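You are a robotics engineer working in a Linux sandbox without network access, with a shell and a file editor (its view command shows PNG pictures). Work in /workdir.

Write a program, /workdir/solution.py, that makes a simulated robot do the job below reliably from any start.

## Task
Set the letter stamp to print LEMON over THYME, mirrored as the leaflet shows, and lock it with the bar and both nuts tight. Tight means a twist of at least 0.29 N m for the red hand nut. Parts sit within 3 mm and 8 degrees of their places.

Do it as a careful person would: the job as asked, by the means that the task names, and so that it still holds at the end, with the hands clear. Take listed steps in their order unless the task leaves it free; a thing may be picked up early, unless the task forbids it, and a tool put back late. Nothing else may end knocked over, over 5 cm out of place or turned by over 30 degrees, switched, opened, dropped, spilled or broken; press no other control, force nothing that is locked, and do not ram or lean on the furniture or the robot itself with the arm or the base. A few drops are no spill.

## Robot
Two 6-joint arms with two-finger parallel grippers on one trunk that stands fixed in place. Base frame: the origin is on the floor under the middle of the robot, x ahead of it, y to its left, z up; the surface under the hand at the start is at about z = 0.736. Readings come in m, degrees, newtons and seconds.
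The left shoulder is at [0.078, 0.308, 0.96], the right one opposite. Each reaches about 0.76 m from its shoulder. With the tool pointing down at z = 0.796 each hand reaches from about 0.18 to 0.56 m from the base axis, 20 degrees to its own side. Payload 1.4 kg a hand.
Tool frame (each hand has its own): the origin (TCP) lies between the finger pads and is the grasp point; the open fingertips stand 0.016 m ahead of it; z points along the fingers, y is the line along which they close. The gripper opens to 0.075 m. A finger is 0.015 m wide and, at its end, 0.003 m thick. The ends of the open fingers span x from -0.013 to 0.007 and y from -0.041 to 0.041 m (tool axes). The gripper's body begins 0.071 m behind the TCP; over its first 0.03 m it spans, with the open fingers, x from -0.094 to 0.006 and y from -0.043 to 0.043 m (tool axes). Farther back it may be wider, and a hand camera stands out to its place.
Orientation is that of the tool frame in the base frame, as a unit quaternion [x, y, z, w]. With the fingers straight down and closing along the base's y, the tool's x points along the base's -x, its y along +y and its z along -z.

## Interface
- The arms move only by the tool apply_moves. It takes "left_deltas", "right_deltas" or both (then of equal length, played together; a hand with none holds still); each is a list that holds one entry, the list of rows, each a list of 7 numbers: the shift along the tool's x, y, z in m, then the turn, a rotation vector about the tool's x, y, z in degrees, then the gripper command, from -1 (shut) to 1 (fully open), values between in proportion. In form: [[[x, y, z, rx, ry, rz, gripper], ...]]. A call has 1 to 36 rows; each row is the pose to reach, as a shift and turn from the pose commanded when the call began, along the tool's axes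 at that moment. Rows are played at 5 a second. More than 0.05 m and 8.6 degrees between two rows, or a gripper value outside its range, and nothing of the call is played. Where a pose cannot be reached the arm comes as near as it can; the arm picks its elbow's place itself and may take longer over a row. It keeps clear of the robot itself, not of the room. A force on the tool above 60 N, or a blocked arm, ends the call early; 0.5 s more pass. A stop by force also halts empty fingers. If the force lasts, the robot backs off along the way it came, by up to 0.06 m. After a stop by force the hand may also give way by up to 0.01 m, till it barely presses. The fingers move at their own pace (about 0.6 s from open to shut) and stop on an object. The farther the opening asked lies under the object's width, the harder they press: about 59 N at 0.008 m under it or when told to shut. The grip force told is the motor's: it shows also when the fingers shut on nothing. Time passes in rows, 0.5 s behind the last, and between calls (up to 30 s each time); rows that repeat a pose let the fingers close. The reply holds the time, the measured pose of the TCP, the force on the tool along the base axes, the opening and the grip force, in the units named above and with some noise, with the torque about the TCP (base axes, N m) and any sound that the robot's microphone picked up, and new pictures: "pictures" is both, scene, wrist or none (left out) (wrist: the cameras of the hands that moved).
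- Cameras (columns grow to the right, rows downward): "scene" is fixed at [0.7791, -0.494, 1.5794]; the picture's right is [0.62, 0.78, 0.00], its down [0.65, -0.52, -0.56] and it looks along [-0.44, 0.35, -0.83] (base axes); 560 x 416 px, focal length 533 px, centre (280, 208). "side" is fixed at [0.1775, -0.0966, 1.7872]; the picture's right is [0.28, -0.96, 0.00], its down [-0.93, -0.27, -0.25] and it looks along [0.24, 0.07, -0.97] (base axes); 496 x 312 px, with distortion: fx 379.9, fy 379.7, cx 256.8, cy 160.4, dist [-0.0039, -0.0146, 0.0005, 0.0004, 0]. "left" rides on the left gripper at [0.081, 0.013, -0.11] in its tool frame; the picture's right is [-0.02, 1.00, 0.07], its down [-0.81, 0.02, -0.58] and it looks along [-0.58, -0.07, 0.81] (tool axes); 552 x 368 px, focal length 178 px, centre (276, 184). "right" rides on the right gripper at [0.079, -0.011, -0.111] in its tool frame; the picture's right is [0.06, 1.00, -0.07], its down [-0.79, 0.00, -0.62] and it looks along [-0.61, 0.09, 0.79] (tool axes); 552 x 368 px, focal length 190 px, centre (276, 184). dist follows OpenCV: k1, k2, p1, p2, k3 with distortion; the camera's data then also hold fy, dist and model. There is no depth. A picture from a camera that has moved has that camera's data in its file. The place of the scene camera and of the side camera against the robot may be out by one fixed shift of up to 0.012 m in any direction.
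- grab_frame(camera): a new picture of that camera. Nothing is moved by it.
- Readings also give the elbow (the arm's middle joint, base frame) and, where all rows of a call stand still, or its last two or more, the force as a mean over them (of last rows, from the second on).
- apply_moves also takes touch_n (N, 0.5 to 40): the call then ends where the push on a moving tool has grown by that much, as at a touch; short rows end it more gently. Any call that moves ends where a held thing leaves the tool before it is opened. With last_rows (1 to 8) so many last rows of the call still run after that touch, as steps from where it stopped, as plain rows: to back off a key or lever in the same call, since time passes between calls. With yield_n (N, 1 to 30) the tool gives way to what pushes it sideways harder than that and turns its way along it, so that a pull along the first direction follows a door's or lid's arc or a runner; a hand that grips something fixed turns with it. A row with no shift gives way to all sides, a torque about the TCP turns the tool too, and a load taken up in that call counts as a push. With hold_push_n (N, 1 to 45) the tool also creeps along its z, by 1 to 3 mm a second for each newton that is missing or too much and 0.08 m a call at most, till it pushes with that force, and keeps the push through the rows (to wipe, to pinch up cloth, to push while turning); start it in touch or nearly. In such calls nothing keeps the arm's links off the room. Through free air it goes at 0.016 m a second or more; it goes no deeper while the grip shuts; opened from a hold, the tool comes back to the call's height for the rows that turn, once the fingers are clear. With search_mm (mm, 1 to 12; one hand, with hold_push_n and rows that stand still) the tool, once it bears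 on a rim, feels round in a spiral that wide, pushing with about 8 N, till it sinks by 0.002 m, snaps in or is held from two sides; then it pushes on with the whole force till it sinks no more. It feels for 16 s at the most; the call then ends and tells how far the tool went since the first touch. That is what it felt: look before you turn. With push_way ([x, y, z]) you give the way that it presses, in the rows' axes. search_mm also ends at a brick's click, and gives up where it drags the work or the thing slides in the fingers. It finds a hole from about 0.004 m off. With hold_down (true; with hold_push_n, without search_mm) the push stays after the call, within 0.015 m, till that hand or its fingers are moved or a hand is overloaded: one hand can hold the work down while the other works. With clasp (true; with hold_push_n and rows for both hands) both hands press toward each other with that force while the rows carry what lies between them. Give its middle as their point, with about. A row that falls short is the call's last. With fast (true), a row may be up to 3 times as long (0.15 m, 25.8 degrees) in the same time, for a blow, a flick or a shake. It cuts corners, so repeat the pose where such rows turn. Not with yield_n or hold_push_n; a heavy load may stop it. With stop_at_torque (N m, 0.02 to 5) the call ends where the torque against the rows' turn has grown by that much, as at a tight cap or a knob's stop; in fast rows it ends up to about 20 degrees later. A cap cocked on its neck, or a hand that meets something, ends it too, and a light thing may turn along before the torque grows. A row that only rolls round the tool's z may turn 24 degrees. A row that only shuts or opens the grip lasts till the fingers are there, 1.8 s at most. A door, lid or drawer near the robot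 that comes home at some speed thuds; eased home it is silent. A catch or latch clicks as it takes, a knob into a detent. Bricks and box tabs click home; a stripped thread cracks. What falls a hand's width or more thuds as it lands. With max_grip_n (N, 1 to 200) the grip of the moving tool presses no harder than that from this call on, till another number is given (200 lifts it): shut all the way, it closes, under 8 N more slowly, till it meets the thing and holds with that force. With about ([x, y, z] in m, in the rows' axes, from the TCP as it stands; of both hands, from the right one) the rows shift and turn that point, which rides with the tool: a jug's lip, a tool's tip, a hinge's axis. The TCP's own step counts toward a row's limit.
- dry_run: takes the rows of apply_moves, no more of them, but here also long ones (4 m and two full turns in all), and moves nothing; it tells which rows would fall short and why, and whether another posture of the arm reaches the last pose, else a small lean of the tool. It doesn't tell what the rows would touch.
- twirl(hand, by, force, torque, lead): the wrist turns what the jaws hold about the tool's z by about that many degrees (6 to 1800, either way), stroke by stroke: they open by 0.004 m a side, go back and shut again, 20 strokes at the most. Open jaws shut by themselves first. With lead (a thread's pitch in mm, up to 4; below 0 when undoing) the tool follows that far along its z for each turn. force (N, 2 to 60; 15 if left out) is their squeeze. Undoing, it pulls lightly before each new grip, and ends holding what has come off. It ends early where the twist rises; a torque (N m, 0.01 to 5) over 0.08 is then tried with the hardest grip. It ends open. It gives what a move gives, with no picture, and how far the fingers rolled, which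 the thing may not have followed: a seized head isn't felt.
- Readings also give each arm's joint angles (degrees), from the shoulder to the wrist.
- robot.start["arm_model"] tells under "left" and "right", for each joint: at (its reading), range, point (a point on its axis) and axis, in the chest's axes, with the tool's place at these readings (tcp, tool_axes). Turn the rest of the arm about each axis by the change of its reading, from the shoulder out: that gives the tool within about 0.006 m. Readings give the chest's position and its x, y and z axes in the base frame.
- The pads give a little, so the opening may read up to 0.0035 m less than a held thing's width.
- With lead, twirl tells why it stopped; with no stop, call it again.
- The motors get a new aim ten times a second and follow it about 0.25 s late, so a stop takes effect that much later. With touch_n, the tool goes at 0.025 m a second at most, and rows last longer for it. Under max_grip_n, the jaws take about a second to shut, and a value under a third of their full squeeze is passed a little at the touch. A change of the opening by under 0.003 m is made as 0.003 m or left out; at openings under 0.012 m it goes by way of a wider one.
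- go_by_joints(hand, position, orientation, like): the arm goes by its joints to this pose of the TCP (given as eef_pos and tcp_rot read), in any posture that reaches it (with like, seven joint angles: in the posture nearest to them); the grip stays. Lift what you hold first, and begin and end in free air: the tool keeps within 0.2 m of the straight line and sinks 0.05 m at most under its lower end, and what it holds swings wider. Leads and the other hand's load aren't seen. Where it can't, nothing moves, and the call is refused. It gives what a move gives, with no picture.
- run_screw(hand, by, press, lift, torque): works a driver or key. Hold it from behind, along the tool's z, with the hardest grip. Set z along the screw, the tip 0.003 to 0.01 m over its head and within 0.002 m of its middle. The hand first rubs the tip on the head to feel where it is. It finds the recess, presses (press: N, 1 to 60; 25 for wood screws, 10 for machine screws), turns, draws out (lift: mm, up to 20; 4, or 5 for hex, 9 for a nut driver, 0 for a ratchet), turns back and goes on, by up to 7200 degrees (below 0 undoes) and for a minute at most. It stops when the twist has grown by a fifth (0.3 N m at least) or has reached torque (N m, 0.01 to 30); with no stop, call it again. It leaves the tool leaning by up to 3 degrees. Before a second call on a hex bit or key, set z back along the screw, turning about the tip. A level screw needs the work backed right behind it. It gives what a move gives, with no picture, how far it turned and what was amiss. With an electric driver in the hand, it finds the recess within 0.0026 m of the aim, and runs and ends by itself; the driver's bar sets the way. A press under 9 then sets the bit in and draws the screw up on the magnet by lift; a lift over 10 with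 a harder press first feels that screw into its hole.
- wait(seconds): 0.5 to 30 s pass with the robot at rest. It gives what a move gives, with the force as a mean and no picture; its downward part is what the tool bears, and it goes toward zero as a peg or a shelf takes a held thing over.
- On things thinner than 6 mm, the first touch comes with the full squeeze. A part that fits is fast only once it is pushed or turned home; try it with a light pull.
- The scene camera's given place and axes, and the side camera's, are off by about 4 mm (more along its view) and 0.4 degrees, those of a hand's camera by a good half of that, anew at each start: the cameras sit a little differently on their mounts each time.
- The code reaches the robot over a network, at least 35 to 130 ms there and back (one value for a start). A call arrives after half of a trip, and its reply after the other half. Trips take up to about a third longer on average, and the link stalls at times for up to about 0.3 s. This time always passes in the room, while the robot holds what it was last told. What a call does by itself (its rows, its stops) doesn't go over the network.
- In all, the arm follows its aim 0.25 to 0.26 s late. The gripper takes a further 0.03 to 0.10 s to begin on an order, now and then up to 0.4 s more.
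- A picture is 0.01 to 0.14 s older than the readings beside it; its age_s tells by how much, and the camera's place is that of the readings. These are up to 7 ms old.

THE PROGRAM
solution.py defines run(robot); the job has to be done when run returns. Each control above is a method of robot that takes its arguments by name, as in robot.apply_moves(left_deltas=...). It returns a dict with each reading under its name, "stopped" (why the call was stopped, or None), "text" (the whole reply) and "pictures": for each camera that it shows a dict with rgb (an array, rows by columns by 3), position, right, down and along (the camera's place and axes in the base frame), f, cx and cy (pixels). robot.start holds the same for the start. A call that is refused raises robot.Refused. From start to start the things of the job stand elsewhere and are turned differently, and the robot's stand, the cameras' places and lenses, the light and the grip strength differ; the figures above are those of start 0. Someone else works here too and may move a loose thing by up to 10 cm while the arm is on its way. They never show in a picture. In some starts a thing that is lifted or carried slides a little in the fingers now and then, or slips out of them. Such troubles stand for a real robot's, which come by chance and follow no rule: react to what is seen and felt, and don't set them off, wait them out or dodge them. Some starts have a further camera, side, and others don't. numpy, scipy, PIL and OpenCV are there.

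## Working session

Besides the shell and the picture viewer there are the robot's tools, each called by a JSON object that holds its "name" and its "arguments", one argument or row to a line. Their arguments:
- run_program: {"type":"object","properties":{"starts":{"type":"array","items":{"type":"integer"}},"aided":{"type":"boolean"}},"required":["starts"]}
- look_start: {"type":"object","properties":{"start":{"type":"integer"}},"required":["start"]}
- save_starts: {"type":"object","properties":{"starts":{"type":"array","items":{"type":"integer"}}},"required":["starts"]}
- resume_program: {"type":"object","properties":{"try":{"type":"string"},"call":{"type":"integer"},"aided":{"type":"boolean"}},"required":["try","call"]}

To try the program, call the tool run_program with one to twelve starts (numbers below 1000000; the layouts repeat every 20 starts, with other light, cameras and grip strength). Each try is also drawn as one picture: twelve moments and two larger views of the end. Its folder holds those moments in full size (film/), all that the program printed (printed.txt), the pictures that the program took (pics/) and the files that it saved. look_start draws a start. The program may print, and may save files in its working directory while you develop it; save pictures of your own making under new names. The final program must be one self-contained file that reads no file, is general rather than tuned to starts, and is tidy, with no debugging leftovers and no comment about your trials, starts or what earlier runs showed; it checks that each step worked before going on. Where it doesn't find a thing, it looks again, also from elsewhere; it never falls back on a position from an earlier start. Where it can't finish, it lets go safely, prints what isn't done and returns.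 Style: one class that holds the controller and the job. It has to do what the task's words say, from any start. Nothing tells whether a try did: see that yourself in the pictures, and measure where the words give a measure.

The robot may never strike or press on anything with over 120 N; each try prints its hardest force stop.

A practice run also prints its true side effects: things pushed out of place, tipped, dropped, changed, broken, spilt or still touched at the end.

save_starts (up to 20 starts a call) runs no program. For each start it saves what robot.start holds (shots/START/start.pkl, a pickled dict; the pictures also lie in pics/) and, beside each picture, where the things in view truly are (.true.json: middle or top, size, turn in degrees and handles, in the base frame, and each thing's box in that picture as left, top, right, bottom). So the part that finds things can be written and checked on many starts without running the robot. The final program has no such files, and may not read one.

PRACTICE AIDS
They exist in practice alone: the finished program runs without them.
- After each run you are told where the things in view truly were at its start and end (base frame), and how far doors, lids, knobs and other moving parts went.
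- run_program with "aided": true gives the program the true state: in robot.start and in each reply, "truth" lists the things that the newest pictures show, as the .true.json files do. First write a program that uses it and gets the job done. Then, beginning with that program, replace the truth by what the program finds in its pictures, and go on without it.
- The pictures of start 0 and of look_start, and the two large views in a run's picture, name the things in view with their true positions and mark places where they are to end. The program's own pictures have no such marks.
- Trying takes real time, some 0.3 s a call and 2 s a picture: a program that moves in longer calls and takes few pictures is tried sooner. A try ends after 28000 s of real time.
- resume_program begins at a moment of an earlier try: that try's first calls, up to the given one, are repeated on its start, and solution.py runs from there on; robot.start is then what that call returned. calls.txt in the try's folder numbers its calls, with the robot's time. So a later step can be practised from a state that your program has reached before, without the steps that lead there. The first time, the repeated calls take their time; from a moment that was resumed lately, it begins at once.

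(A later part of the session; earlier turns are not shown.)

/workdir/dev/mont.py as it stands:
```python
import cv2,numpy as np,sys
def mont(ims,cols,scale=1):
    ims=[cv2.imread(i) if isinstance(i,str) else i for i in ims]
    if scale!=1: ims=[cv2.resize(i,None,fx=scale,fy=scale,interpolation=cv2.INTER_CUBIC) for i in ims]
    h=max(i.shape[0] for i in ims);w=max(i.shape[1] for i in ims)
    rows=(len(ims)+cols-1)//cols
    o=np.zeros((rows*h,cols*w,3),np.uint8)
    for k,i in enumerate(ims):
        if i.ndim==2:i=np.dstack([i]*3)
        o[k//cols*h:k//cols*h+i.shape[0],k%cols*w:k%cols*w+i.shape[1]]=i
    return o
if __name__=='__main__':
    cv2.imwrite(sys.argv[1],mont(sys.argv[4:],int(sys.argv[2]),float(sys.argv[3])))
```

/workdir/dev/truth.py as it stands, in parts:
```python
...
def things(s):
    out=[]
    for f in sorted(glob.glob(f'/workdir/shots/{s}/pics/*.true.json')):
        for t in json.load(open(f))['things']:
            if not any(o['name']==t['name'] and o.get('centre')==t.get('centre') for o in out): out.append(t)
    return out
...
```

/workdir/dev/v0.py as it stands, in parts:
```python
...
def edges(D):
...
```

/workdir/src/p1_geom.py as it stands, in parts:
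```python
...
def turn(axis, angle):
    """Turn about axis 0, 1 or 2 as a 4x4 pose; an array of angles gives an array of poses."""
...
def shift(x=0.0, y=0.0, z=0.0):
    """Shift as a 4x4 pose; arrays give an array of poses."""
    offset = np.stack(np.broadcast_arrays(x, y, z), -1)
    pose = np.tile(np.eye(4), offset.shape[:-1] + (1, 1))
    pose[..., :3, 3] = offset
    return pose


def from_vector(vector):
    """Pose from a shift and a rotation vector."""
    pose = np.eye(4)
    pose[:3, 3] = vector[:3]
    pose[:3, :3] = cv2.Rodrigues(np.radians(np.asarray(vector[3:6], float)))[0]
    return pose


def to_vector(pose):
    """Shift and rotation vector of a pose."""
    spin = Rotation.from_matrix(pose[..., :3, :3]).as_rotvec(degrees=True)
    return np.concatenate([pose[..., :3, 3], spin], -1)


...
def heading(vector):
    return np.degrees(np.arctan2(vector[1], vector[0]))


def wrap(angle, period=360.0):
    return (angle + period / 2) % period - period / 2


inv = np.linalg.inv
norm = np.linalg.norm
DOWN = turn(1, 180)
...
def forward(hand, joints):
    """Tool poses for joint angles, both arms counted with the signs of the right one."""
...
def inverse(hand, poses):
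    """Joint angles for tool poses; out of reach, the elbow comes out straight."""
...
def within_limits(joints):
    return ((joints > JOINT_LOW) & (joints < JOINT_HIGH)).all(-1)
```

```bash
cd /workdir
cat > dev/e7.py <<'E'
def run(robot):
    rng=np.random.default_rng(int(robot.start['right_eef_pos'][0]*1e4)); h='right'
    st=SimpleNamespace(o=robot.start,g=0.)
    def meas():
        T=shift(*st.o[h+'_eef_pos']);T[:3,:3]=Rotation.from_quat(st.o[h+'_tcp_rot']).as_matrix();return T
    st.cmd=meas()
    def rows(P,**kw):
        st.o=robot.apply_moves(right_deltas=[[[*map(float,v),st.g] for v in to_vector(inv(st.cmd)@np.array(P))]],**kw)
        st.cmd=meas() if st.o['stopped'] else P[-1]
        if st.o['stopped']: print(st.o['stopped'])
    def go(T,step=.04,**kw):
        v=to_vector(inv(st.cmd)@T);n=int(max(norm(v[:3])/step,norm(v[3:])/8))+1
        rows([st.cmd@from_vector(v*k/n) for k in range(1,n+1)],**kw)
    A=np.array([.5,.5,.5,1.5,1.5,2])
    def shake(P,amp): 
        P=np.array(P); return forward(h,inverse(h,P)+A*(np.asarray(amp)*(-1)**np.arange(len(P)))[:,None])
    def dither(T,n=7,**kw): rows(shake([T]*(n+1),np.linspace(1,0,n+1)),**kw)
    def tr(name,P=None):
        c=[t for t in st.o['truth'] if name in t['name']]
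        return min(c,key=lambda t:0 if P is None else norm(t['centre']-P))
    def stamp():
        t=tr('stamp block'); return shift(*t['centre'][:2],t['centre'][2]+.0075*s)@turn(2,t['yaw'])
    s=tr('stamp block')['size'][0]/.18
    c=[]
    for t in st.o['truth']:
        if len(t['name'])==14 and t['centre'][0]>.25:
            T=shift(*t['centre'][:2],t['centre'][2]+.018)@turn(2,wrap(t['yaw'],180))@DOWN
            if within_limits(inverse(h,shift(z=.06)@T)): c.append((min(norm(np.array(u['centre'])-t['centre']) for u in st.o['truth'] if u is not t),T,t['name']))
    _,T,name=max(c,key=lambda c:c[0])
    go(shift(z=.06)@T); dither(shift(z=.03)@T); go(T,.01); st.g=-1; go(T); go(shift(z=.07)@T)
    S=stamp()
    K=[shift(i*.0165*s,j*.017*s)@turn(2,a) for i in(-1,1) for j in(-1,1) for a in(0,180)]
    K=max(K,key=lambda k:(lambda q:q[2]-1000*(abs(q[5])>100))(inverse(h,S@k@shift(z=.04)@DOWN)))
    go(S@K@shift(z=.07)@DOWN); go(S@K@shift(z=.05)@DOWN,pictures='wrist')
    G=[]
    for k in range(5):
        dither(S@K@shift(*rng.uniform(-.002,.002,2),.05+.0003*k)@DOWN); M=meas(); t=tr(name,M[:3,3])
        G.append([*(t['centre']-M[:3,3]),wrap(t['yaw']-heading(M[:3,0]),180),t['tilt']])
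    G=np.mean(G,0); print('grip',G.round(4),'op',st.o['right_opening'],s)
    M=S@K@DOWN; B=shift(*G[:3])@S@K@shift(z=-.0165*s)@turn(2,G[3]); BT=inv(B)@M
    res={}
    for k in range(24):
        kind=KINDS[k%len(KINDS)]
        S=stamp(); e=rng.uniform(-.0015,.0015,2); F=S@K@shift(*e,rng.uniform(-.001,.001))@turn(2,rng.uniform(-1,1))
        ip=lambda n,*v:np.interp(np.arange(n),v[::2],v[1::2])
        sx,sy=rng.choice([-1,1],2); C=shift(sx*.0068,sy*.012)
        P,amp=path(kind,ip,sx,sy,C)
        go(F@shift(z=.002)@P[0]@BT); dither(F@P[0]@BT,6)
        rows(shake(F@P@BT,amp)); t=tr(name,meas()[:3,3]); S2=stamp()
        res.setdefault(kind,[]).append(f"{(S[2,3]-t['centre'][2]+.0165*s)*1000:.0f}/{norm(S2[:3,3]-S[:3,3])*1000:.0f}")
        M=shift(*(S2[:3,3]-S[:3,3]))@F
        rows(shake(M@shift(z=np.linspace(-.008,.008,6))@BT,.5))
        t=tr(name,meas()[:3,3])
        if t['tilt']>G[4]+3: res[kind][-1]+=f"T{t['tilt']}"
    for k,v in res.items(): print(k,*v)
KINDS='ABD'
def path(kind,ip,sx,sy,C):
    if kind=='A':
        n=26;k=np.arange(n);r=ip(n,0,.001,4,.0025,19,.005,25,0)
        return shift(r*np.sin(1.5*k),r*np.sin(.93*k),ip(n,0,.003,19,-.005,25,-.011)),0
    if kind=='B':
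        n=20;u=ip(n,0,-.0025,4,-.0025,10,.005,13,.005,19,0);a=ip(n,0,1,11,1,17,0)
        return shift(sx*u,sy*u,ip(n,0,.003,4,-.0025,10,-.003,18,-.011))@C@turn(1,6*sx*a)@turn(0,-4*sy*a)@inv(C),ip(n,0,.3,5,.6,16,.6,19,0)
    if kind=='D':
        n=26;k=np.arange(n);r=ip(n,0,.001,4,.002,19,.004,25,0)
        return shift(r*np.sin(1.1*k),r*np.sin(.7*k),ip(n,0,.003,19,-.005,25,-.011)),ip(n,0,.5,19,1,25,0)
E
cat src/p1_geom.py dev/e7.py > solution.py
```

```text
(no output)
```

{"name": "run_program", "arguments": {
  "starts": [0,3,8,1],
  "aided": true
}}

```text
start 0: the program ran to its end; ended at 265 s after 108 calls; force stops 0; side effects: ls type8 is still touched; picture: runs/011_start0/film.png
truly, at the start (base frame, m): letter stamp block middle [0.448, -0.168, 0.759], turned 13.0 degrees; letter l block middle [0.328, -0.05, 0.752], turned 63.0 degrees; letter e block middle [0.446, 0.005, 0.752], turned -38.0 degrees; letter m block middle [0.471, -0.073, 0.752], turned 161.0 degrees; letter o block middle [0.52, -0.031, 0.752], turned 110.0 degrees; letter n block middle [0.423, 0.264, 0.756], turned 131.0 degrees; letter t block middle [0.41, -0.036, 0.752], turned -160.0 degrees; letter h block middle [0.328, 0.016, 0.752], turned -36.0 degrees; letter y block middle [0.556, 0.106, 0.752], turned -44.0 degrees; letter m block middle [0.509, -0.432, 0.752], turned -114.0 degrees; letter e block middle [0.339, -0.328, 0.752], turned 88.0 degrees; brass lock bar middle [0.266, -0.101, 0.74], turned -86.0 degrees; red hand nut middle [0.418, 0.339, 0.742], turned 141.0 degrees; red hand nut middle [0.277, -0.267, 0.742], turned 25.0 degrees; short type mat middle [0.446, -0.315, 0.738], turned -90.0 degrees; letter r block middle [0.48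, 0.185, 0.756], turned -88.0 degrees
truly, at the end (base frame, m): letter stamp block middle [0.287, -0.21, 0.759], turned 13.0 degrees; letter l block middle [0.328, -0.05, 0.752], turned 63.0 degrees; letter e block middle [0.446, 0.005, 0.752], turned -38.0 degrees; letter m block middle [0.471, -0.073, 0.752], turned 161.0 degrees; letter o block middle [0.52, -0.031, 0.752], turned 110.0 degrees; letter n block middle [0.423, 0.264, 0.756], turned 131.0 degrees; letter t block middle [0.41, -0.036, 0.752], turned -160.0 degrees; letter h block middle [0.328, 0.016, 0.752], turned -36.0 degrees; letter y block middle [0.556, 0.106, 0.752], turned -44.0 degrees; letter m block middle [0.282, -0.227, 0.791], turned -167.0 degrees; letter e block middle [0.339, -0.328, 0.752], turned 88.0 degrees; brass lock bar middle [0.26, -0.099, 0.74], turned -92.0 degrees; red hand nut middle [0.418, 0.339, 0.742], turned 141.0 degrees; red hand nut middle [0.277, -0.268, 0.742], turned 26.0 degrees; short type mat middle [0.446, -0.316, 0.738], turned -89.0 degrees; letter r block middle [0.48, 0.185, 0.756], turned -88.0 degrees
grip [-7.00e-04 -2.30e-03 -1.96e-02  7.44e-02  2.00e+00] op 0.0136 0.9277777777777778
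A 7/1 7/1 7/1 7/1 0/15 7/1 0/4 0/6
B 0/5 7/3 0/7 7/4 0/10 0/10 0/7 7/1
D 7/2 7/4 0/6 0/10 0/9 0/7 0/3 0/5

start 3: the program ran to its end; ended at 261 s after 108 calls; force stops 0; side effects: ls type2 is still touched; picture: runs/011_start3/film.png
truly, at the start (base frame, m): letter stamp block middle [0.527, -0.191, 0.756], turned -171.0 degrees; letter l block middle [0.352, 0.088, 0.748], turned 137.0 degrees; letter e block middle [0.413, -0.288, 0.748], turned -35.0 degrees; letter m block middle [0.358, -0.432, 0.748], turned 26.0 degrees; letter o block middle [0.415, 0.087, 0.75], turned 91.0 degrees; letter n block middle [0.509, -0.02, 0.748], turned 70.0 degrees; letter t block middle [0.364, 0.178, 0.748], turned -14.0 degrees; letter h block middle [0.654, -0.128, 0.748], turned 113.0 degrees; letter y block middle [0.421, -0.078, 0.748], turned 179.0 degrees; letter m block middle [0.699, -0.344, 0.748], turned 153.0 degrees; letter e block middle [0.526, -0.062, 0.748], turned 39.0 degrees; brass lock bar middle [0.369, -0.078, 0.736], turned -85.0 degrees; red hand nut middle [0.696, 0.133, 0.738], turned 168.0 degrees; red hand nut middle [0.316, -0.054, 0.738], turned 106.0 degrees; letter a block middle [0.468, 0.101, 0.752], turned -91.0 degrees; short type mat middle [0.536, -0.345, 0.734], turned -86.0 degrees
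truly, at the end (base frame, m): letter stamp block middle [0.49, -0.198, 0.756], turned -177.0 degrees; letter l block middle [0.352, 0.088, 0.748], turned 137.0 degrees; letter e block middle [0.413, -0.288, 0.748], turned -35.0 degrees; letter m block middle [0.478, -0.215, 0.788], turned 3.0 degrees; letter o block middle [0.415, 0.087, 0.75], turned 91.0 degrees; letter n block middle [0.509, -0.02, 0.748], turned 70.0 degrees; letter t block middle [0.364, 0.178, 0.748], turned -14.0 degrees; letter h block middle [0.654, -0.128, 0.748], turned 113.0 degrees; letter y block middle [0.421, -0.078, 0.748], turned 179.0 degrees; letter m block middle [0.699, -0.344, 0.748], turned 153.0 degrees; letter e block middle [0.526, -0.062, 0.748], turned 39.0 degrees; brass lock bar middle [0.369, -0.078, 0.736], turned -85.0 degrees; red hand nut middle [0.696, 0.133, 0.738], turned 168.0 degrees; red hand nut middle [0.316, -0.054, 0.738], turned 106.0 degrees; short type mat middle [0.536, -0.345, 0.734], turned -86.0 degrees; letter a block middle [0.468, 0.101, 0.752], turned -91.0 degrees
grip [-2.0000e-03 -2.0000e-04 -2.0400e-02 -1.3692e+00  1.2000e+00] op 0.015 0.9888888888888889
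A -0/0 8/3 8/1 8/14 8/1 8/1 8/2 8/1
B 8/4 8/2 8/4 -0/7 8/1 -0/4 -0/16 -0/6
D 8/2 -0/3 8/1 8/2 -0/2 -0/1 -0/1 7/2

start 8: the program ran to its end; ended at 263 s after 108 calls; force stops 0; side effects: ls type9 is still touched; picture: runs/011_start8/film.png
truly, at the start (base frame, m): letter stamp block middle [0.498, -0.089, 0.764], turned -81.0 degrees; letter l block middle [0.58, -0.216, 0.755], turned 131.0 degrees; letter e block middle [0.383, -0.356, 0.755], turned 160.0 degrees; letter m block middle [0.41, -0.019, 0.755], turned -153.0 degrees; letter o block middle [0.637, 0.232, 0.755], turned 2.0 degrees; letter n block middle [0.334, 0.033, 0.755], turned -86.0 degrees; letter t block middle [0.612, -0.182, 0.755], turned 26.0 degrees; letter h block middle [0.35, -0.24, 0.755], turned 47.0 degrees; letter y block middle [0.431, 0.246, 0.759], turned 107.0 degrees; letter m block middle [0.6, -0.073, 0.755], turned -138.0 degrees; letter e block middle [0.54, -0.424, 0.759], turned 54.0 degrees; brass lock bar middle [0.402, -0.136, 0.742], turned -101.0 degrees; red hand nut middle [0.326, -0.132, 0.745], turned -38.0 degrees; red hand nut middle [0.469, -0.229, 0.745], turned 126.0 degrees; letter a block middle [0.474, 0.122, 0.759], turned -92.0 degrees; long type mat middle [0.508, 0.149, 0.74], turned -87.0 degrees
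truly, at the end (base frame, m): letter stamp block middle [0.482, -0.083, 0.764], turned -77.0 degrees; letter l block middle [0.58, -0.216, 0.755], turned 131.0 degrees; letter e block middle [0.383, -0.356, 0.755], turned 160.0 degrees; letter m block middle [0.41, -0.019, 0.755], turned -153.0 degrees; letter o block middle [0.637, 0.232, 0.755], turned 2.0 degrees; letter n block middle [0.334, 0.033, 0.755], turned -86.0 degrees; letter t block middle [0.612, -0.182, 0.755], turned 26.0 degrees; letter h block middle [0.35, -0.24, 0.755], turned 47.0 degrees; letter y block middle [0.431, 0.246, 0.759], turned 107.0 degrees; letter m block middle [0.6, -0.073, 0.755], turned -138.0 degrees; letter e block middle [0.473, -0.104, 0.796], turned -76.0 degrees; brass lock bar middle [0.402, -0.136, 0.742], turned -101.0 degrees; red hand nut middle [0.326, -0.132, 0.745], turned -38.0 degrees; red hand nut middle [0.469, -0.229, 0.745], turned 126.0 degrees; letter a block middle [0.474, 0.122, 0.759], turned -92.0 degrees; long type mat middle [0.508, 0.149, 0.74], turned -87.0 degrees
grip [ 1.00e-04 -3.00e-04 -1.89e-02  1.11e-02  2.00e+00] op 0.0156 1.0333333333333334
A 1/0 9/1 1/1 1/1 8/2 1/0 9/2 1/0
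B 8/1 1/1 -0/1 1/3 9/2 1/2 -0/0 9/2
D 1/2 1/1 1/1 1/1 1/1 1/1 9/1 1/0

start 1: the program ran to its end; ended at 261 s after 108 calls; force stops 0; side effects: ls type7 is still touched; picture: runs/011_start1/film.png
truly, at the start (base frame, m): letter stamp block middle [0.513, -0.127, 0.756], turned -83.0 degrees; letter l block middle [0.358, 0.071, 0.748], turned -57.0 degrees; letter e block middle [0.573, -0.059, 0.748], turned 173.0 degrees; letter m block middle [0.655, -0.066, 0.748], turned -19.0 degrees; letter o block middle [0.446, 0.213, 0.752], turned 115.0 degrees; letter n block middle [0.646, -0.179, 0.748], turned -73.0 degrees; letter t block middle [0.655, 0.145, 0.748], turned 25.0 degrees; letter h block middle [0.606, -0.218, 0.748], turned 144.0 degrees; letter y block middle [0.436, -0.382, 0.748], turned 170.0 degrees; letter m block middle [0.374, 0.145, 0.748], turned -4.0 degrees; letter e block middle [0.571, -0.48, 0.748], turned 22.0 degrees; brass lock bar middle [0.391, -0.112, 0.736], turned -71.0 degrees; red hand nut middle [0.389, 0.011, 0.739], turned -8.0 degrees; red hand nut middle [0.382, -0.229, 0.739], turned 73.0 degrees; letter a block middle [0.495, 0.108, 0.752], turned -85.0 degrees; long type mat middle [0.524, 0.139, 0.734], turned -79.0 degrees
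truly, at the end (base frame, m): letter stamp block middle [0.509, -0.134, 0.756], turned -83.0 degrees; letter l block middle [0.358, 0.071, 0.748], turned -57.0 degrees; letter e block middle [0.573, -0.059, 0.748], turned 173.0 degrees; letter m block middle [0.655, -0.066, 0.748], turned -19.0 degrees; letter o block middle [0.446, 0.213, 0.752], turned 115.0 degrees; letter n block middle [0.646, -0.179, 0.748], turned -73.0 degrees; letter t block middle [0.655, 0.145, 0.748], turned 25.0 degrees; letter h block middle [0.606, -0.218, 0.748], turned 144.0 degrees; letter y block middle [0.5, -0.148, 0.788], turned 98.0 degrees; letter m block middle [0.374, 0.145, 0.748], turned -4.0 degrees; letter e block middle [0.571, -0.48, 0.748], turned 22.0 degrees; brass lock bar middle [0.391, -0.112, 0.736], turned -71.0 degrees; red hand nut middle [0.389, 0.011, 0.739], turned -8.0 degrees; red hand nut middle [0.382, -0.229, 0.739], turned 73.0 degrees; short type mat middle [0.574, -0.342, 0.734], turned -87.0 degrees; letter a block middle [0.495, 0.108, 0.752], turned -85.0 degrees
grip [ 3.000e-04 -3.700e-03 -2.310e-02  1.241e-01  3.200e+00] op 0.0147 0.9722222222222222
A -1/0 -1/0 -1/0 -1/0 -1/0 -1/0 7/2 -1/0
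B 7/0 7/1 -1/0 -1/1 7/4 -1/0 7/2 7/4
D -1/0 -1/0 -1/0 -1/0 -1/1 -1/0 -1/1 -1/0
```

```bash
cd /workdir && ls && cat src/p1_geom.py && ls dev runs
```

```text
dev
pics
runs
shots
solution.py
src
start0
"""Sets the letter stamp: two rows of type, the lock bar and both hand nuts.

Lengths are in metres and angles in degrees; the parts' shapes are in millimetres at nominal size.
"""
from functools import lru_cache
from itertools import product
from types import SimpleNamespace

import cv2
import numpy as np
from scipy import ndimage
from scipy.optimize import least_squares
from scipy.spatial.transform import Rotation

# ---------------------------------------------------------------- poses


def turn(axis, angle):
    """Turn about axis 0, 1 or 2 as a 4x4 pose; an array of angles gives an array of poses."""
    angle = np.radians(angle)
    i, j = (axis + 1) % 3, (axis + 2) % 3
    pose = np.tile(np.eye(4), np.shape(angle) + (1, 1))
    pose[..., i, i] = pose[..., j, j] = np.cos(angle)
    pose[..., j, i] = np.sin(angle)
    pose[..., i, j] = -np.sin(angle)
    return pose


def shift(x=0.0, y=0.0, z=0.0):
    """Shift as a 4x4 pose; arrays give an array of poses."""
    offset = np.stack(np.broadcast_arrays(x, y, z), -1)
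    pose = np.tile(np.eye(4), offset.shape[:-1] + (1, 1))
    pose[..., :3, 3] = offset
    return pose


def from_vector(vector):
    """Pose from a shift and a rotation vector."""
    pose = np.eye(4)
    pose[:3, 3] = vector[:3]
    pose[:3, :3] = cv2.Rodrigues(np.radians(np.asarray(vector[3:6], float)))[0]
    return pose


def to_vector(pose):
    """Shift and rotation vector of a pose."""
    spin = Rotation.from_matrix(pose[..., :3, :3]).as_rotvec(degrees=True)
    return np.concatenate([pose[..., :3, 3], spin], -1)


def apply(pose, points):
    return np.asarray(points) @ pose[:3, :3].T + pose[:3, 3]


def heading(vector):
    return np.degrees(np.arctan2(vector[1], vector[0]))


def wrap(angle, period=360.0):
    return (angle + period / 2) % period - period / 2


inv = np.linalg.inv
norm = np.linalg.norm
DOWN = turn(1, 180)

# ---------------------------------------------------------------- the arms

HANDS = ("left", "right")
ARM_BASE = {"left": np.array([0.06, 0.3, 0.96]), "right": np.array([0.06, -0.3, 0.96])}
SHOULDER, UPPER_ARM, FOREARM, WRIST, TOOL = 0.02, 0.264, (0.245, 0.06), 0.074, (0.044, 0.1663)
JOINT_LOW = np.array([-100, -60, 28, -84, 20, -114])
JOINT_HIGH = np.array([100, 112, 168, 85, 160, 114])


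def forward(hand, joints):
    """Tool poses for joint angles, both arms counted with the signs of the right one."""
    q = np.moveaxis(np.asarray(joints, float), -1, 0)
    return (shift(*ARM_BASE[hand]) @ turn(2, q[0]) @ shift(SHOULDER) @ turn(1, q[1])
            @ shift(z=UPPER_ARM) @ turn(1, q[2] - 90) @ shift(FOREARM[0], 0, FOREARM[1])
            @ turn(1, q[3] - 90) @ shift(z=-WRIST) @ turn(0, 90 - q[4]) @ turn(2, -q[5])
            @ shift(-TOOL[0], 0, -TOOL[1]) @ DOWN)


def inverse(hand, poses):
    """Joint angles for tool poses; out of reach, the elbow comes out straight."""
    x, y, z, tcp = (np.moveaxis(poses[..., :3, k], -1, 0) for k in range(4))
    wrist = [tcp[k] - TOOL[1] * z[k] - TOOL[0] * x[k] - ARM_BASE[hand][k] for k in range(3)]
    swing = np.arctan2(wrist[1], wrist[0])
    c, s = np.cos(swing), np.sin(swing)
    pitch = np.arctan2(-z[0] * c - z[1] * s, -z[2])
    lean = np.arcsin(np.clip(z[0] * s - z[1] * c, -1, 1))
    ahead = np.array([c * np.cos(pitch), s * np.cos(pitch), -np.sin(pitch)])
    roll = np.arctan2((y * ahead).sum(0), -(x * ahead).sum(0))
    out = np.hypot(wrist[0], wrist[1]) + WRIST * np.sin(pitch) - SHOULDER
    up = wrist[2] + WRIST * np.cos(pitch)
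    lower = np.hypot(*FOREARM)
    bend = np.arccos(np.clip((out**2 + up**2 - UPPER_ARM**2 - lower**2) / (2 * UPPER_ARM * lower), -1, 1))
    shoulder = np.arctan2(out, up) - np.arctan2(lower * np.sin(bend), UPPER_ARM + lower * np.cos(bend))
    elbow = bend + np.arctan2(FOREARM[1], FOREARM[0])
    return np.degrees(np.stack([swing, shoulder, elbow, pitch - shoulder - elbow + np.pi, lean + np.pi / 2, roll], -1))


def within_limits(joints):
    return ((joints > JOINT_LOW) & (joints < JOINT_HIGH)).all(-1)

dev:
a.png
b.png
c.png
crop.py
e1.py
e2.py
e3.py
e4.py
e5.py
e6.py
e7.py
g1.py
k1.py
lib0.py
mont.py
obs.pkl
truth.py
v0.py
v1.py
v2.py
v3.py

runs:
002_start14
003_start0
004_start0
005_start0
006_start0
007_start0
008_start0
009_start0
010_start0
010_start1
010_start2
010_start3
010_start4
010_start5
010_start6
010_start7
010_start8
010_start9
011_start0
011_start1
011_start3
011_start8
```

```bash
cd /workdir && cat dev/v0.py && cat dev/e7.py && cat dev/mont.py dev/crop.py dev/truth.py
```

```text
exec(open('/workdir/src/p1_geom.py').read())
import pickle,sys
sys.path.append('/workdir/dev')
from mont import mont
np.set_printoptions(precision=2,suppress=True,linewidth=200)
def campose(p):
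    T=shift(*p['position']);u,_,v=np.linalg.svd(np.array([p['right'],p['down'],p['along']]).T);T[:3,:3]=u@v;return T
def meas(o,h):
    T=shift(*o[h+'_eef_pos']);T[:3,:3]=Rotation.from_quat(o[h+'_tcp_rot']).as_matrix();return T
def pix(p,c): return c[...,:2]/np.maximum(c[...,2:],1e-3)*p['f']+[p['cx']-.5,p['cy']-.5]
def samp(im,uv): 
    uv=uv.astype(np.float32); return cv2.remap(im,uv[...,0],uv[...,1],cv2.INTER_CUBIC,borderMode=cv2.BORDER_REPLICATE)
D0=np.array([16.5,14.6,25,17,86,36])
def edges(D):
    P=[];N=[]
    def rect(cx,cy,a,b,sg,na,nb):
        for s in(-1,1):
            for t in np.linspace(-.7,.7,nb): P.append([cx+s*a,cy+t*b,0]);N.append([s*sg,0,0])
            for t in np.linspace(-.6,.6,na) if sg>0 else np.linspace(-.95,.95,na): P.append([cx+t*a,cy+s*b,0]);N.append([0,s*sg,0])
    for i in range(-2,3):
        for j in(-1,1): rect(i*D[0],j*D[3],D[1]/2,D[2]/2,1,4,7)
    rect(0,0,D[4],D[5],-1,30,16)
    return np.array(P)/1000,np.array(N,float)
def coarse(p,CT,s,R=30):
    g=cv2.cvtColor(p['rgb'],cv2.COLOR_RGB2GRAY).astype(np.float32)
    x,y=np.meshgrid(np.arange(-60,61.),np.arange(-35,36.))
    t=1-((abs(wrap(x,16.5))<7)&(abs(x)<41)&(abs(abs(y)-16.8)<12.3)).astype(np.float32);t=cv2.GaussianBlur(t,(0,0),1.2)
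    x,y=np.meshgrid(np.arange(-60-R,61.+R),np.arange(-35-R,36.+R));G=np.dstack([x,y,0*x])/1000
    best=(-1,)
    for a in range(-9,10,3):
        for k in(.92,.96,1,1.04,1.08):
            T=CT@turn(2,a); r=cv2.matchTemplate(np.log(samp(g,pix(p,apply(T,G*s*k))).clip(0)+15),t,cv2.TM_CCOEFF_NORMED)
            _,m,_,l=cv2.minMaxLoc(r)
            if m>best[0]:
                T=T@shift((l[0]-R)*s*k/1000,(l[1]-R)*s*k/1000);T[:3,3]/=k;best=(m,T)
    return best
def measure(p,CT,P,N,R):
    g=255*(cv2.cvtColor(p['rgb'],cv2.COLOR_RGB2GRAY).astype(np.float32)/255)**2.2
    uv=pix(p,apply(CT,P));t=pix(p,apply(CT,P+np.cross(N,[0,0,1])*1e-4))-uv;t/=norm(t,axis=1)[:,None]
    n=t[:,::-1]*[1,-1];n*=np.sign(((pix(p,apply(CT,P+N*1e-4))-uv)*n).sum(1))[:,None]
    o=np.arange(-R-1.5,R+1.51,.25)
    pr=sum(samp(g,uv[:,None]+n[:,None]*o[:,None]+t[:,None]*k) for k in(-1,0,1))/3
    d=ndimage.gaussian_filter1d(pr,2,axis=1,order=1)[:,6:-6]*4;o=o[6:-6]
    k=d.argmax(1);ok=(k>0)&(k<len(o)-1);k=k.clip(1,len(o)-2);i=np.arange(len(k))
    a,b,c=d[i,k-1],d[i,k],d[i,k+1]
    off=o[k]+.125*(a-c)/np.minimum(a-2*b+c,-1e-6)
    H,W=g.shape
    ok&=(b>.13*pr.max(1))&(b>2)&(uv>3).all(1)&(uv<[W-4,H-4]).all(1)
    return uv+n*off[:,None],n,ok
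def fit(p,CT,s,D=D0):
    P,N=edges(D);P=P*s
    for R in(2.5,2,1.5,1.5):
        q,n,ok=measure(p,CT,P,N,R)
        if ok.sum()<30: return None
        f=lambda v:((pix(p,apply(CT@from_vector(v*[1e-3,1e-3,1e-3,1,1,1,1]),P[ok]))-q[ok])*n[ok]).sum(1)+v[6]
        r=least_squares(f,np.zeros(7),loss='cauchy',f_scale=.25)
        CT=CT@from_vector(r.x*[1e-3,1e-3,1e-3,1,1,1,1])
    return CT,q,n,ok,np.median(abs(r.fun)),r.x[6]
def run(robot):
    rng=np.random.default_rng(int(robot.start['right_eef_pos'][0]*1e4)); h='right'
    st=SimpleNamespace(o=robot.start,g=0.)
    def meas():
        T=shift(*st.o[h+'_eef_pos']);T[:3,:3]=Rotation.from_quat(st.o[h+'_tcp_rot']).as_matrix();return T
    st.cmd=meas()
    def rows(P,**kw):
        st.o=robot.apply_moves(right_deltas=[[[*map(float,v),st.g] for v in to_vector(inv(st.cmd)@np.array(P))]],**kw)
        st.cmd=meas() if st.o['stopped'] else P[-1]
        if st.o['stopped']: print(st.o['stopped'])
    def go(T,step=.04,**kw):
        v=to_vector(inv(st.cmd)@T);n=int(max(norm(v[:3])/step,norm(v[3:])/8))+1
        rows([st.cmd@from_vector(v*k/n) for k in range(1,n+1)],**kw)
    A=np.array([.5,.5,.5,1.5,1.5,2])
    def shake(P,amp): 
        P=np.array(P); return forward(h,inverse(h,P)+A*(np.asarray(amp)*(-1)**np.arange(len(P)))[:,None])
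    def dither(T,n=7,**kw): rows(shake([T]*(n+1),np.linspace(1,0,n+1)),**kw)
    def tr(name,P=None):
        c=[t for t in st.o['truth'] if name in t['name']]
        return min(c,key=lambda t:0 if P is None else norm(t['centre']-P))
    def stamp():
        t=tr('stamp block'); return shift(*t['centre'][:2],t['centre'][2]+.0075*s)@turn(2,t['yaw'])
    s=tr('stamp block')['size'][0]/.18
    c=[]
    for t in st.o['truth']:
        if len(t['name'])==14 and t['centre'][0]>.25:
            T=shift(*t['centre'][:2],t['centre'][2]+.018)@turn(2,wrap(t['yaw'],180))@DOWN
            if within_limits(inverse(h,shift(z=.06)@T)): c.append((min(norm(np.array(u['centre'])-t['centre']) for u in st.o['truth'] if u is not t),T,t['name']))
    _,T,name=max(c,key=lambda c:c[0])
    go(shift(z=.06)@T); dither(shift(z=.03)@T); go(T,.01); st.g=-1; go(T); go(shift(z=.07)@T)
    S=stamp()
    K=[shift(i*.0165*s,j*.017*s)@turn(2,a) for i in(-1,1) for j in(-1,1) for a in(0,180)]
    K=max(K,key=lambda k:(lambda q:q[2]-1000*(abs(q[5])>100))(inverse(h,S@k@shift(z=.04)@DOWN)))
    go(S@K@shift(z=.07)@DOWN); go(S@K@shift(z=.05)@DOWN,pictures='wrist')
    G=[]
    for k in range(5):
        dither(S@K@shift(*rng.uniform(-.002,.002,2),.05+.0003*k)@DOWN); M=meas(); t=tr(name,M[:3,3])
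        G.append([*(t['centre']-M[:3,3]),wrap(t['yaw']-heading(M[:3,0]),180),t['tilt']])
    G=np.mean(G,0); print('grip',G.round(4),'op',st.o['right_opening'],s)
    M=S@K@DOWN; B=shift(*G[:3])@S@K@shift(z=-.0165*s)@turn(2,G[3]); BT=inv(B)@M
    res={}
    for k in range(24):
        kind=KINDS[k%len(KINDS)]
        S=stamp(); e=rng.uniform(-.0015,.0015,2); F=S@K@shift(*e,rng.uniform(-.001,.001))@turn(2,rng.uniform(-1,1))
        ip=lambda n,*v:np.interp(np.arange(n),v[::2],v[1::2])
        sx,sy=rng.choice([-1,1],2); C=shift(sx*.0068,sy*.012)
        P,amp=path(kind,ip,sx,sy,C)
        go(F@shift(z=.002)@P[0]@BT); dither(F@P[0]@BT,6)
        rows(shake(F@P@BT,amp)); t=tr(name,meas()[:3,3]); S2=stamp()
        res.setdefault(kind,[]).append(f"{(S[2,3]-t['centre'][2]+.0165*s)*1000:.0f}/{norm(S2[:3,3]-S[:3,3])*1000:.0f}")
        M=shift(*(S2[:3,3]-S[:3,3]))@F
        rows(shake(M@shift(z=np.linspace(-.008,.008,6))@BT,.5))
        t=tr(name,meas()[:3,3])
        if t['tilt']>G[4]+3: res[kind][-1]+=f"T{t['tilt']}"
    for k,v in res.items(): print(k,*v)
KINDS='ABD'
def path(kind,ip,sx,sy,C):
    if kind=='A':
        n=26;k=np.arange(n);r=ip(n,0,.001,4,.0025,19,.005,25,0)
        return shift(r*np.sin(1.5*k),r*np.sin(.93*k),ip(n,0,.003,19,-.005,25,-.011)),0
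    if kind=='B':
        n=20;u=ip(n,0,-.0025,4,-.0025,10,.005,13,.005,19,0);a=ip(n,0,1,11,1,17,0)
        return shift(sx*u,sy*u,ip(n,0,.003,4,-.0025,10,-.003,18,-.011))@C@turn(1,6*sx*a)@turn(0,-4*sy*a)@inv(C),ip(n,0,.3,5,.6,16,.6,19,0)
    if kind=='D':
        n=26;k=np.arange(n);r=ip(n,0,.001,4,.002,19,.004,25,0)
        return shift(r*np.sin(1.1*k),r*np.sin(.7*k),ip(n,0,.003,19,-.005,25,-.011)),ip(n,0,.5,19,1,25,0)
import cv2,numpy as np,sys
def mont(ims,cols,scale=1):
    ims=[cv2.imread(i) if isinstance(i,str) else i for i in ims]
    if scale!=1: ims=[cv2.resize(i,None,fx=scale,fy=scale,interpolation=cv2.INTER_CUBIC) for i in ims]
    h=max(i.shape[0] for i in ims);w=max(i.shape[1] for i in ims)
    rows=(len(ims)+cols-1)//cols
    o=np.zeros((rows*h,cols*w,3),np.uint8)
    for k,i in enumerate(ims):
        if i.ndim==2:i=np.dstack([i]*3)
        o[k//cols*h:k//cols*h+i.shape[0],k%cols*w:k%cols*w+i.shape[1]]=i
    return o
if __name__=='__main__':
    cv2.imwrite(sys.argv[1],mont(sys.argv[4:],int(sys.argv[2]),float(sys.argv[3])))
import cv2,sys,numpy as np
sys.path.append('/workdir/dev')
from mont import mont
def crop(f,x,y,r,size=400,norm=True):
    im=cv2.imread(f) if isinstance(f,str) else f
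    k=size/(2*r)
    o=cv2.warpAffine(im,np.array([[k,0,size/2-k*x],[0,k,size/2-k*y]]),(size,size),flags=cv2.INTER_CUBIC)
    if norm:o=np.clip(o*(250/max(1,np.percentile(o,99.5))),0,255).astype(np.uint8)
    return o
import json,glob,numpy as np
def things(s):
    out=[]
    for f in sorted(glob.glob(f'/workdir/shots/{s}/pics/*.true.json')):
        for t in json.load(open(f))['things']:
            if not any(o['name']==t['name'] and o.get('centre')==t.get('centre') for o in out): out.append(t)
    return out
if __name__=='__main__':
    for s in range(20):
        T=things(s)
        L=[]
        for t in sorted(T,key=lambda t:t['name']):
            n=t['name'].replace('letter ','').replace(' block','').replace('red hand ','').replace('brass lock ','')
            if 'mat' in n: continue
            c=t['centre']
            L.append(f"{n}({c[0]*1000:.0f},{c[1]*1000:.0f}"+(f",{t['yaw']:.0f}" if len(n)>1 and n!='nut' else '')+(f",T{t['tilt']}" if t['tilt'] else '')+")")
        print(s,' '.join(L))
        print('   ',sorted({(tuple(t['size'])) for t in T}),min(t['foot_top_z'][0] for t in T),{k for t in T for k in t}-{'name','centre','size','yaw','tilt','foot_top_z','box'})
```

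View /workdir/start0/pics/000_scene.png

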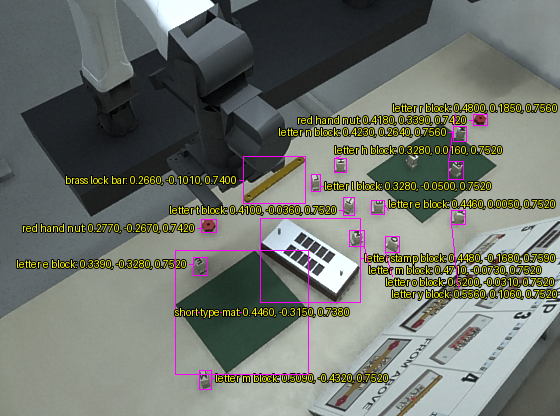

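```bash
cd /workdir && cat > dev/lay.py <<'EOF'
import sys;sys.path.append('/workdir/dev')
from truth import things
from mont import mont
import numpy as np,cv2
ims=[]
for s in range(20):
    im=np.full((250,400,3),255,np.uint8)
    P=lambda p:(int(200-p[1]*333),int(260-p[0]*333))
    for b in(.3,-.3): cv2.circle(im,P((.06,b)),int(.486*333),(200,200,200),1);cv2.circle(im,P((.06,b)),3,(0,0,0),1)
    for t in sorted(things(s),key=lambda t:-t['size'][0]):
        a=np.radians(t['yaw']);R=np.array([[np.cos(a),-np.sin(a)],[np.sin(a),np.cos(a)]])
        c=np.array([P(R@(np.array(k)*t['size'][:2])/2+t['centre'][:2]) for k in((1,1),(1,-1),(-1,-1),(-1,1))])
        n=t['name'];col=(170,230,170) if 'mat' in n else (0,0,255) if 'nut' in n else (0,190,230) if 'bar' in n else (150,150,150) if 'stamp' in n else (255,0,0)
        cv2.fillPoly(im,[c],col)
        if len(n)==14 and 'letter' in n: cv2.putText(im,n[7].upper()+('*' if t['tilt'] else ''),tuple(np.add(P(t['centre']),(4,0)).tolist()),0,.35,(0,0,0))
    cv2.putText(im,str(s),(5,20),0,.6,(0,0,0));cv2.rectangle(im,(0,0),(399,249),(0,0,0))
    ims.append(im)
cv2.imwrite('dev/a.png',mont(ims,4))
EOF
python dev/lay.py; cat dev/e6.py
```

```text
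import pickle
def run(robot):
    rng=np.random.default_rng(1)
    log=[dict(robot.start,tag='start')]
    def meas(o,h):
        T=shift(*o[h+'_eef_pos']);T[:3,:3]=Rotation.from_quat(o[h+'_tcp_rot']).as_matrix();return T
    cmd={h:meas(robot.start,h) for h in HANDS}
    def go(h,T,g=1.,tag='',pic=True,hold=1):
        q0,q1=inverse(h,cmd[h]),inverse(h,T)
        for n in range(1,35):
            k=np.arange(n+1)[:,None]/n
            P=forward(h,q0+(q1-q0)*k)
            P[:,2,3]=np.maximum(P[:,2,3],cmd[h][2,3]+(T[2,3]-cmd[h][2,3])*k[:,0])
            d=to_vector(inv(P[:-1])@P[1:])
            if norm(d[:,:3],axis=1).max()<.05 and norm(d[:,3:],axis=1).max()<18: break
        rows=[[*map(float,v),g] for v in to_vector(inv(cmd[h])@P[1:])]
        o=robot.apply_moves(**{h+'_deltas':[rows+rows[-1:]*hold]},fast=True,**({'pictures':'wrist'} if pic else {}))
        cmd[h]=meas(o,h) if o['stopped'] else T
        if o['stopped']: print(o['stopped'])
        log.append(dict(o,tag=tag,hand=h,cmd=T))
    tr=robot.start['truth']
    S=np.array([t for t in tr if 'stamp block' in t['name']][0]['centre'])
    park={h:shift(.28,ARM_BASE[h][1]*1.4,.96)@DOWN for h in HANDS}
    def view(h,P,yaws,hgt,xmax,leans=(0,10,20,30)):
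        r=heading(P-ARM_BASE[h])
        for back in np.arange(0,.4,.02):
          for lean in leans:
            for yaw in yaws:
                R=turn(2,r)@turn(1,-lean)@turn(2,yaw)@DOWN
                c=apply(R,[.082,0,-.11]); d=apply(R,[-np.sin(.3),0,np.cos(.3)])
                t=(c[2]+hgt)/-d[2]; p=P-(c+t*d); p[:2]-=back*np.array([np.cos(np.radians(r)),np.sin(np.radians(r))])
                T=shift(*p)@R
                if p[0]<xmax and apply(T,[.1,0,-.11])[0]>.17 and p[0]>.22 and within_limits(inverse(h,T)): return T
    try:
        for h in HANDS: go(h,park[h],tag='park')
        for c in robot.start['pictures']:
            if c not in HANDS: log.append(dict(robot.grab_frame(camera=c),tag='fixed'))
        for h in HANDS:
            sg=1 if h=='left' else -1
            for y in (.42,.27,.12):
                T=view(h,np.array([S[0]-.04,y*sg,.76]),[0],.14,S[0]+.05)
                go(h,T,tag='survey')
            for yaw,hgt,ls in ((0,.12,(0,10,20)),(-50,.07,(0,10,20)),(-100,.07,(0,10,20)),(0,.08,(25,)),(50,.07,(0,10,20)),(100,.1,(0,10,20))):
                T=view(h,S,[yaw],hgt,S[0]+.07,ls)
                if T is not None: go(h,T,tag='stamp')
            th=[t for t in tr if 'mat' not in t['name'] and 'stamp' not in t['name'] and t['centre'][1]*sg>=0]
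            for t in sorted(th,key=lambda t:abs(t['centre'][1])):
                P=np.array([*t['centre'][:2],S[2]+.008])
                T=view(h,P,[rng.uniform(-70,70),0,80,-80],rng.uniform(.055,.07),max(S[0]+.07,P[0]-.01))
                if T is not None: go(h,T,g=float(rng.choice([1,1,.2])),tag=t['name'])
            go(h,shift(z=.04)@cmd[h],pic=False,hold=0) if within_limits(inverse(h,shift(z=.04)@cmd[h])) else 0
            go(h,park[h],pic=False,hold=0)
    finally:
        pickle.dump(log,open('log.pkl','wb'))
```

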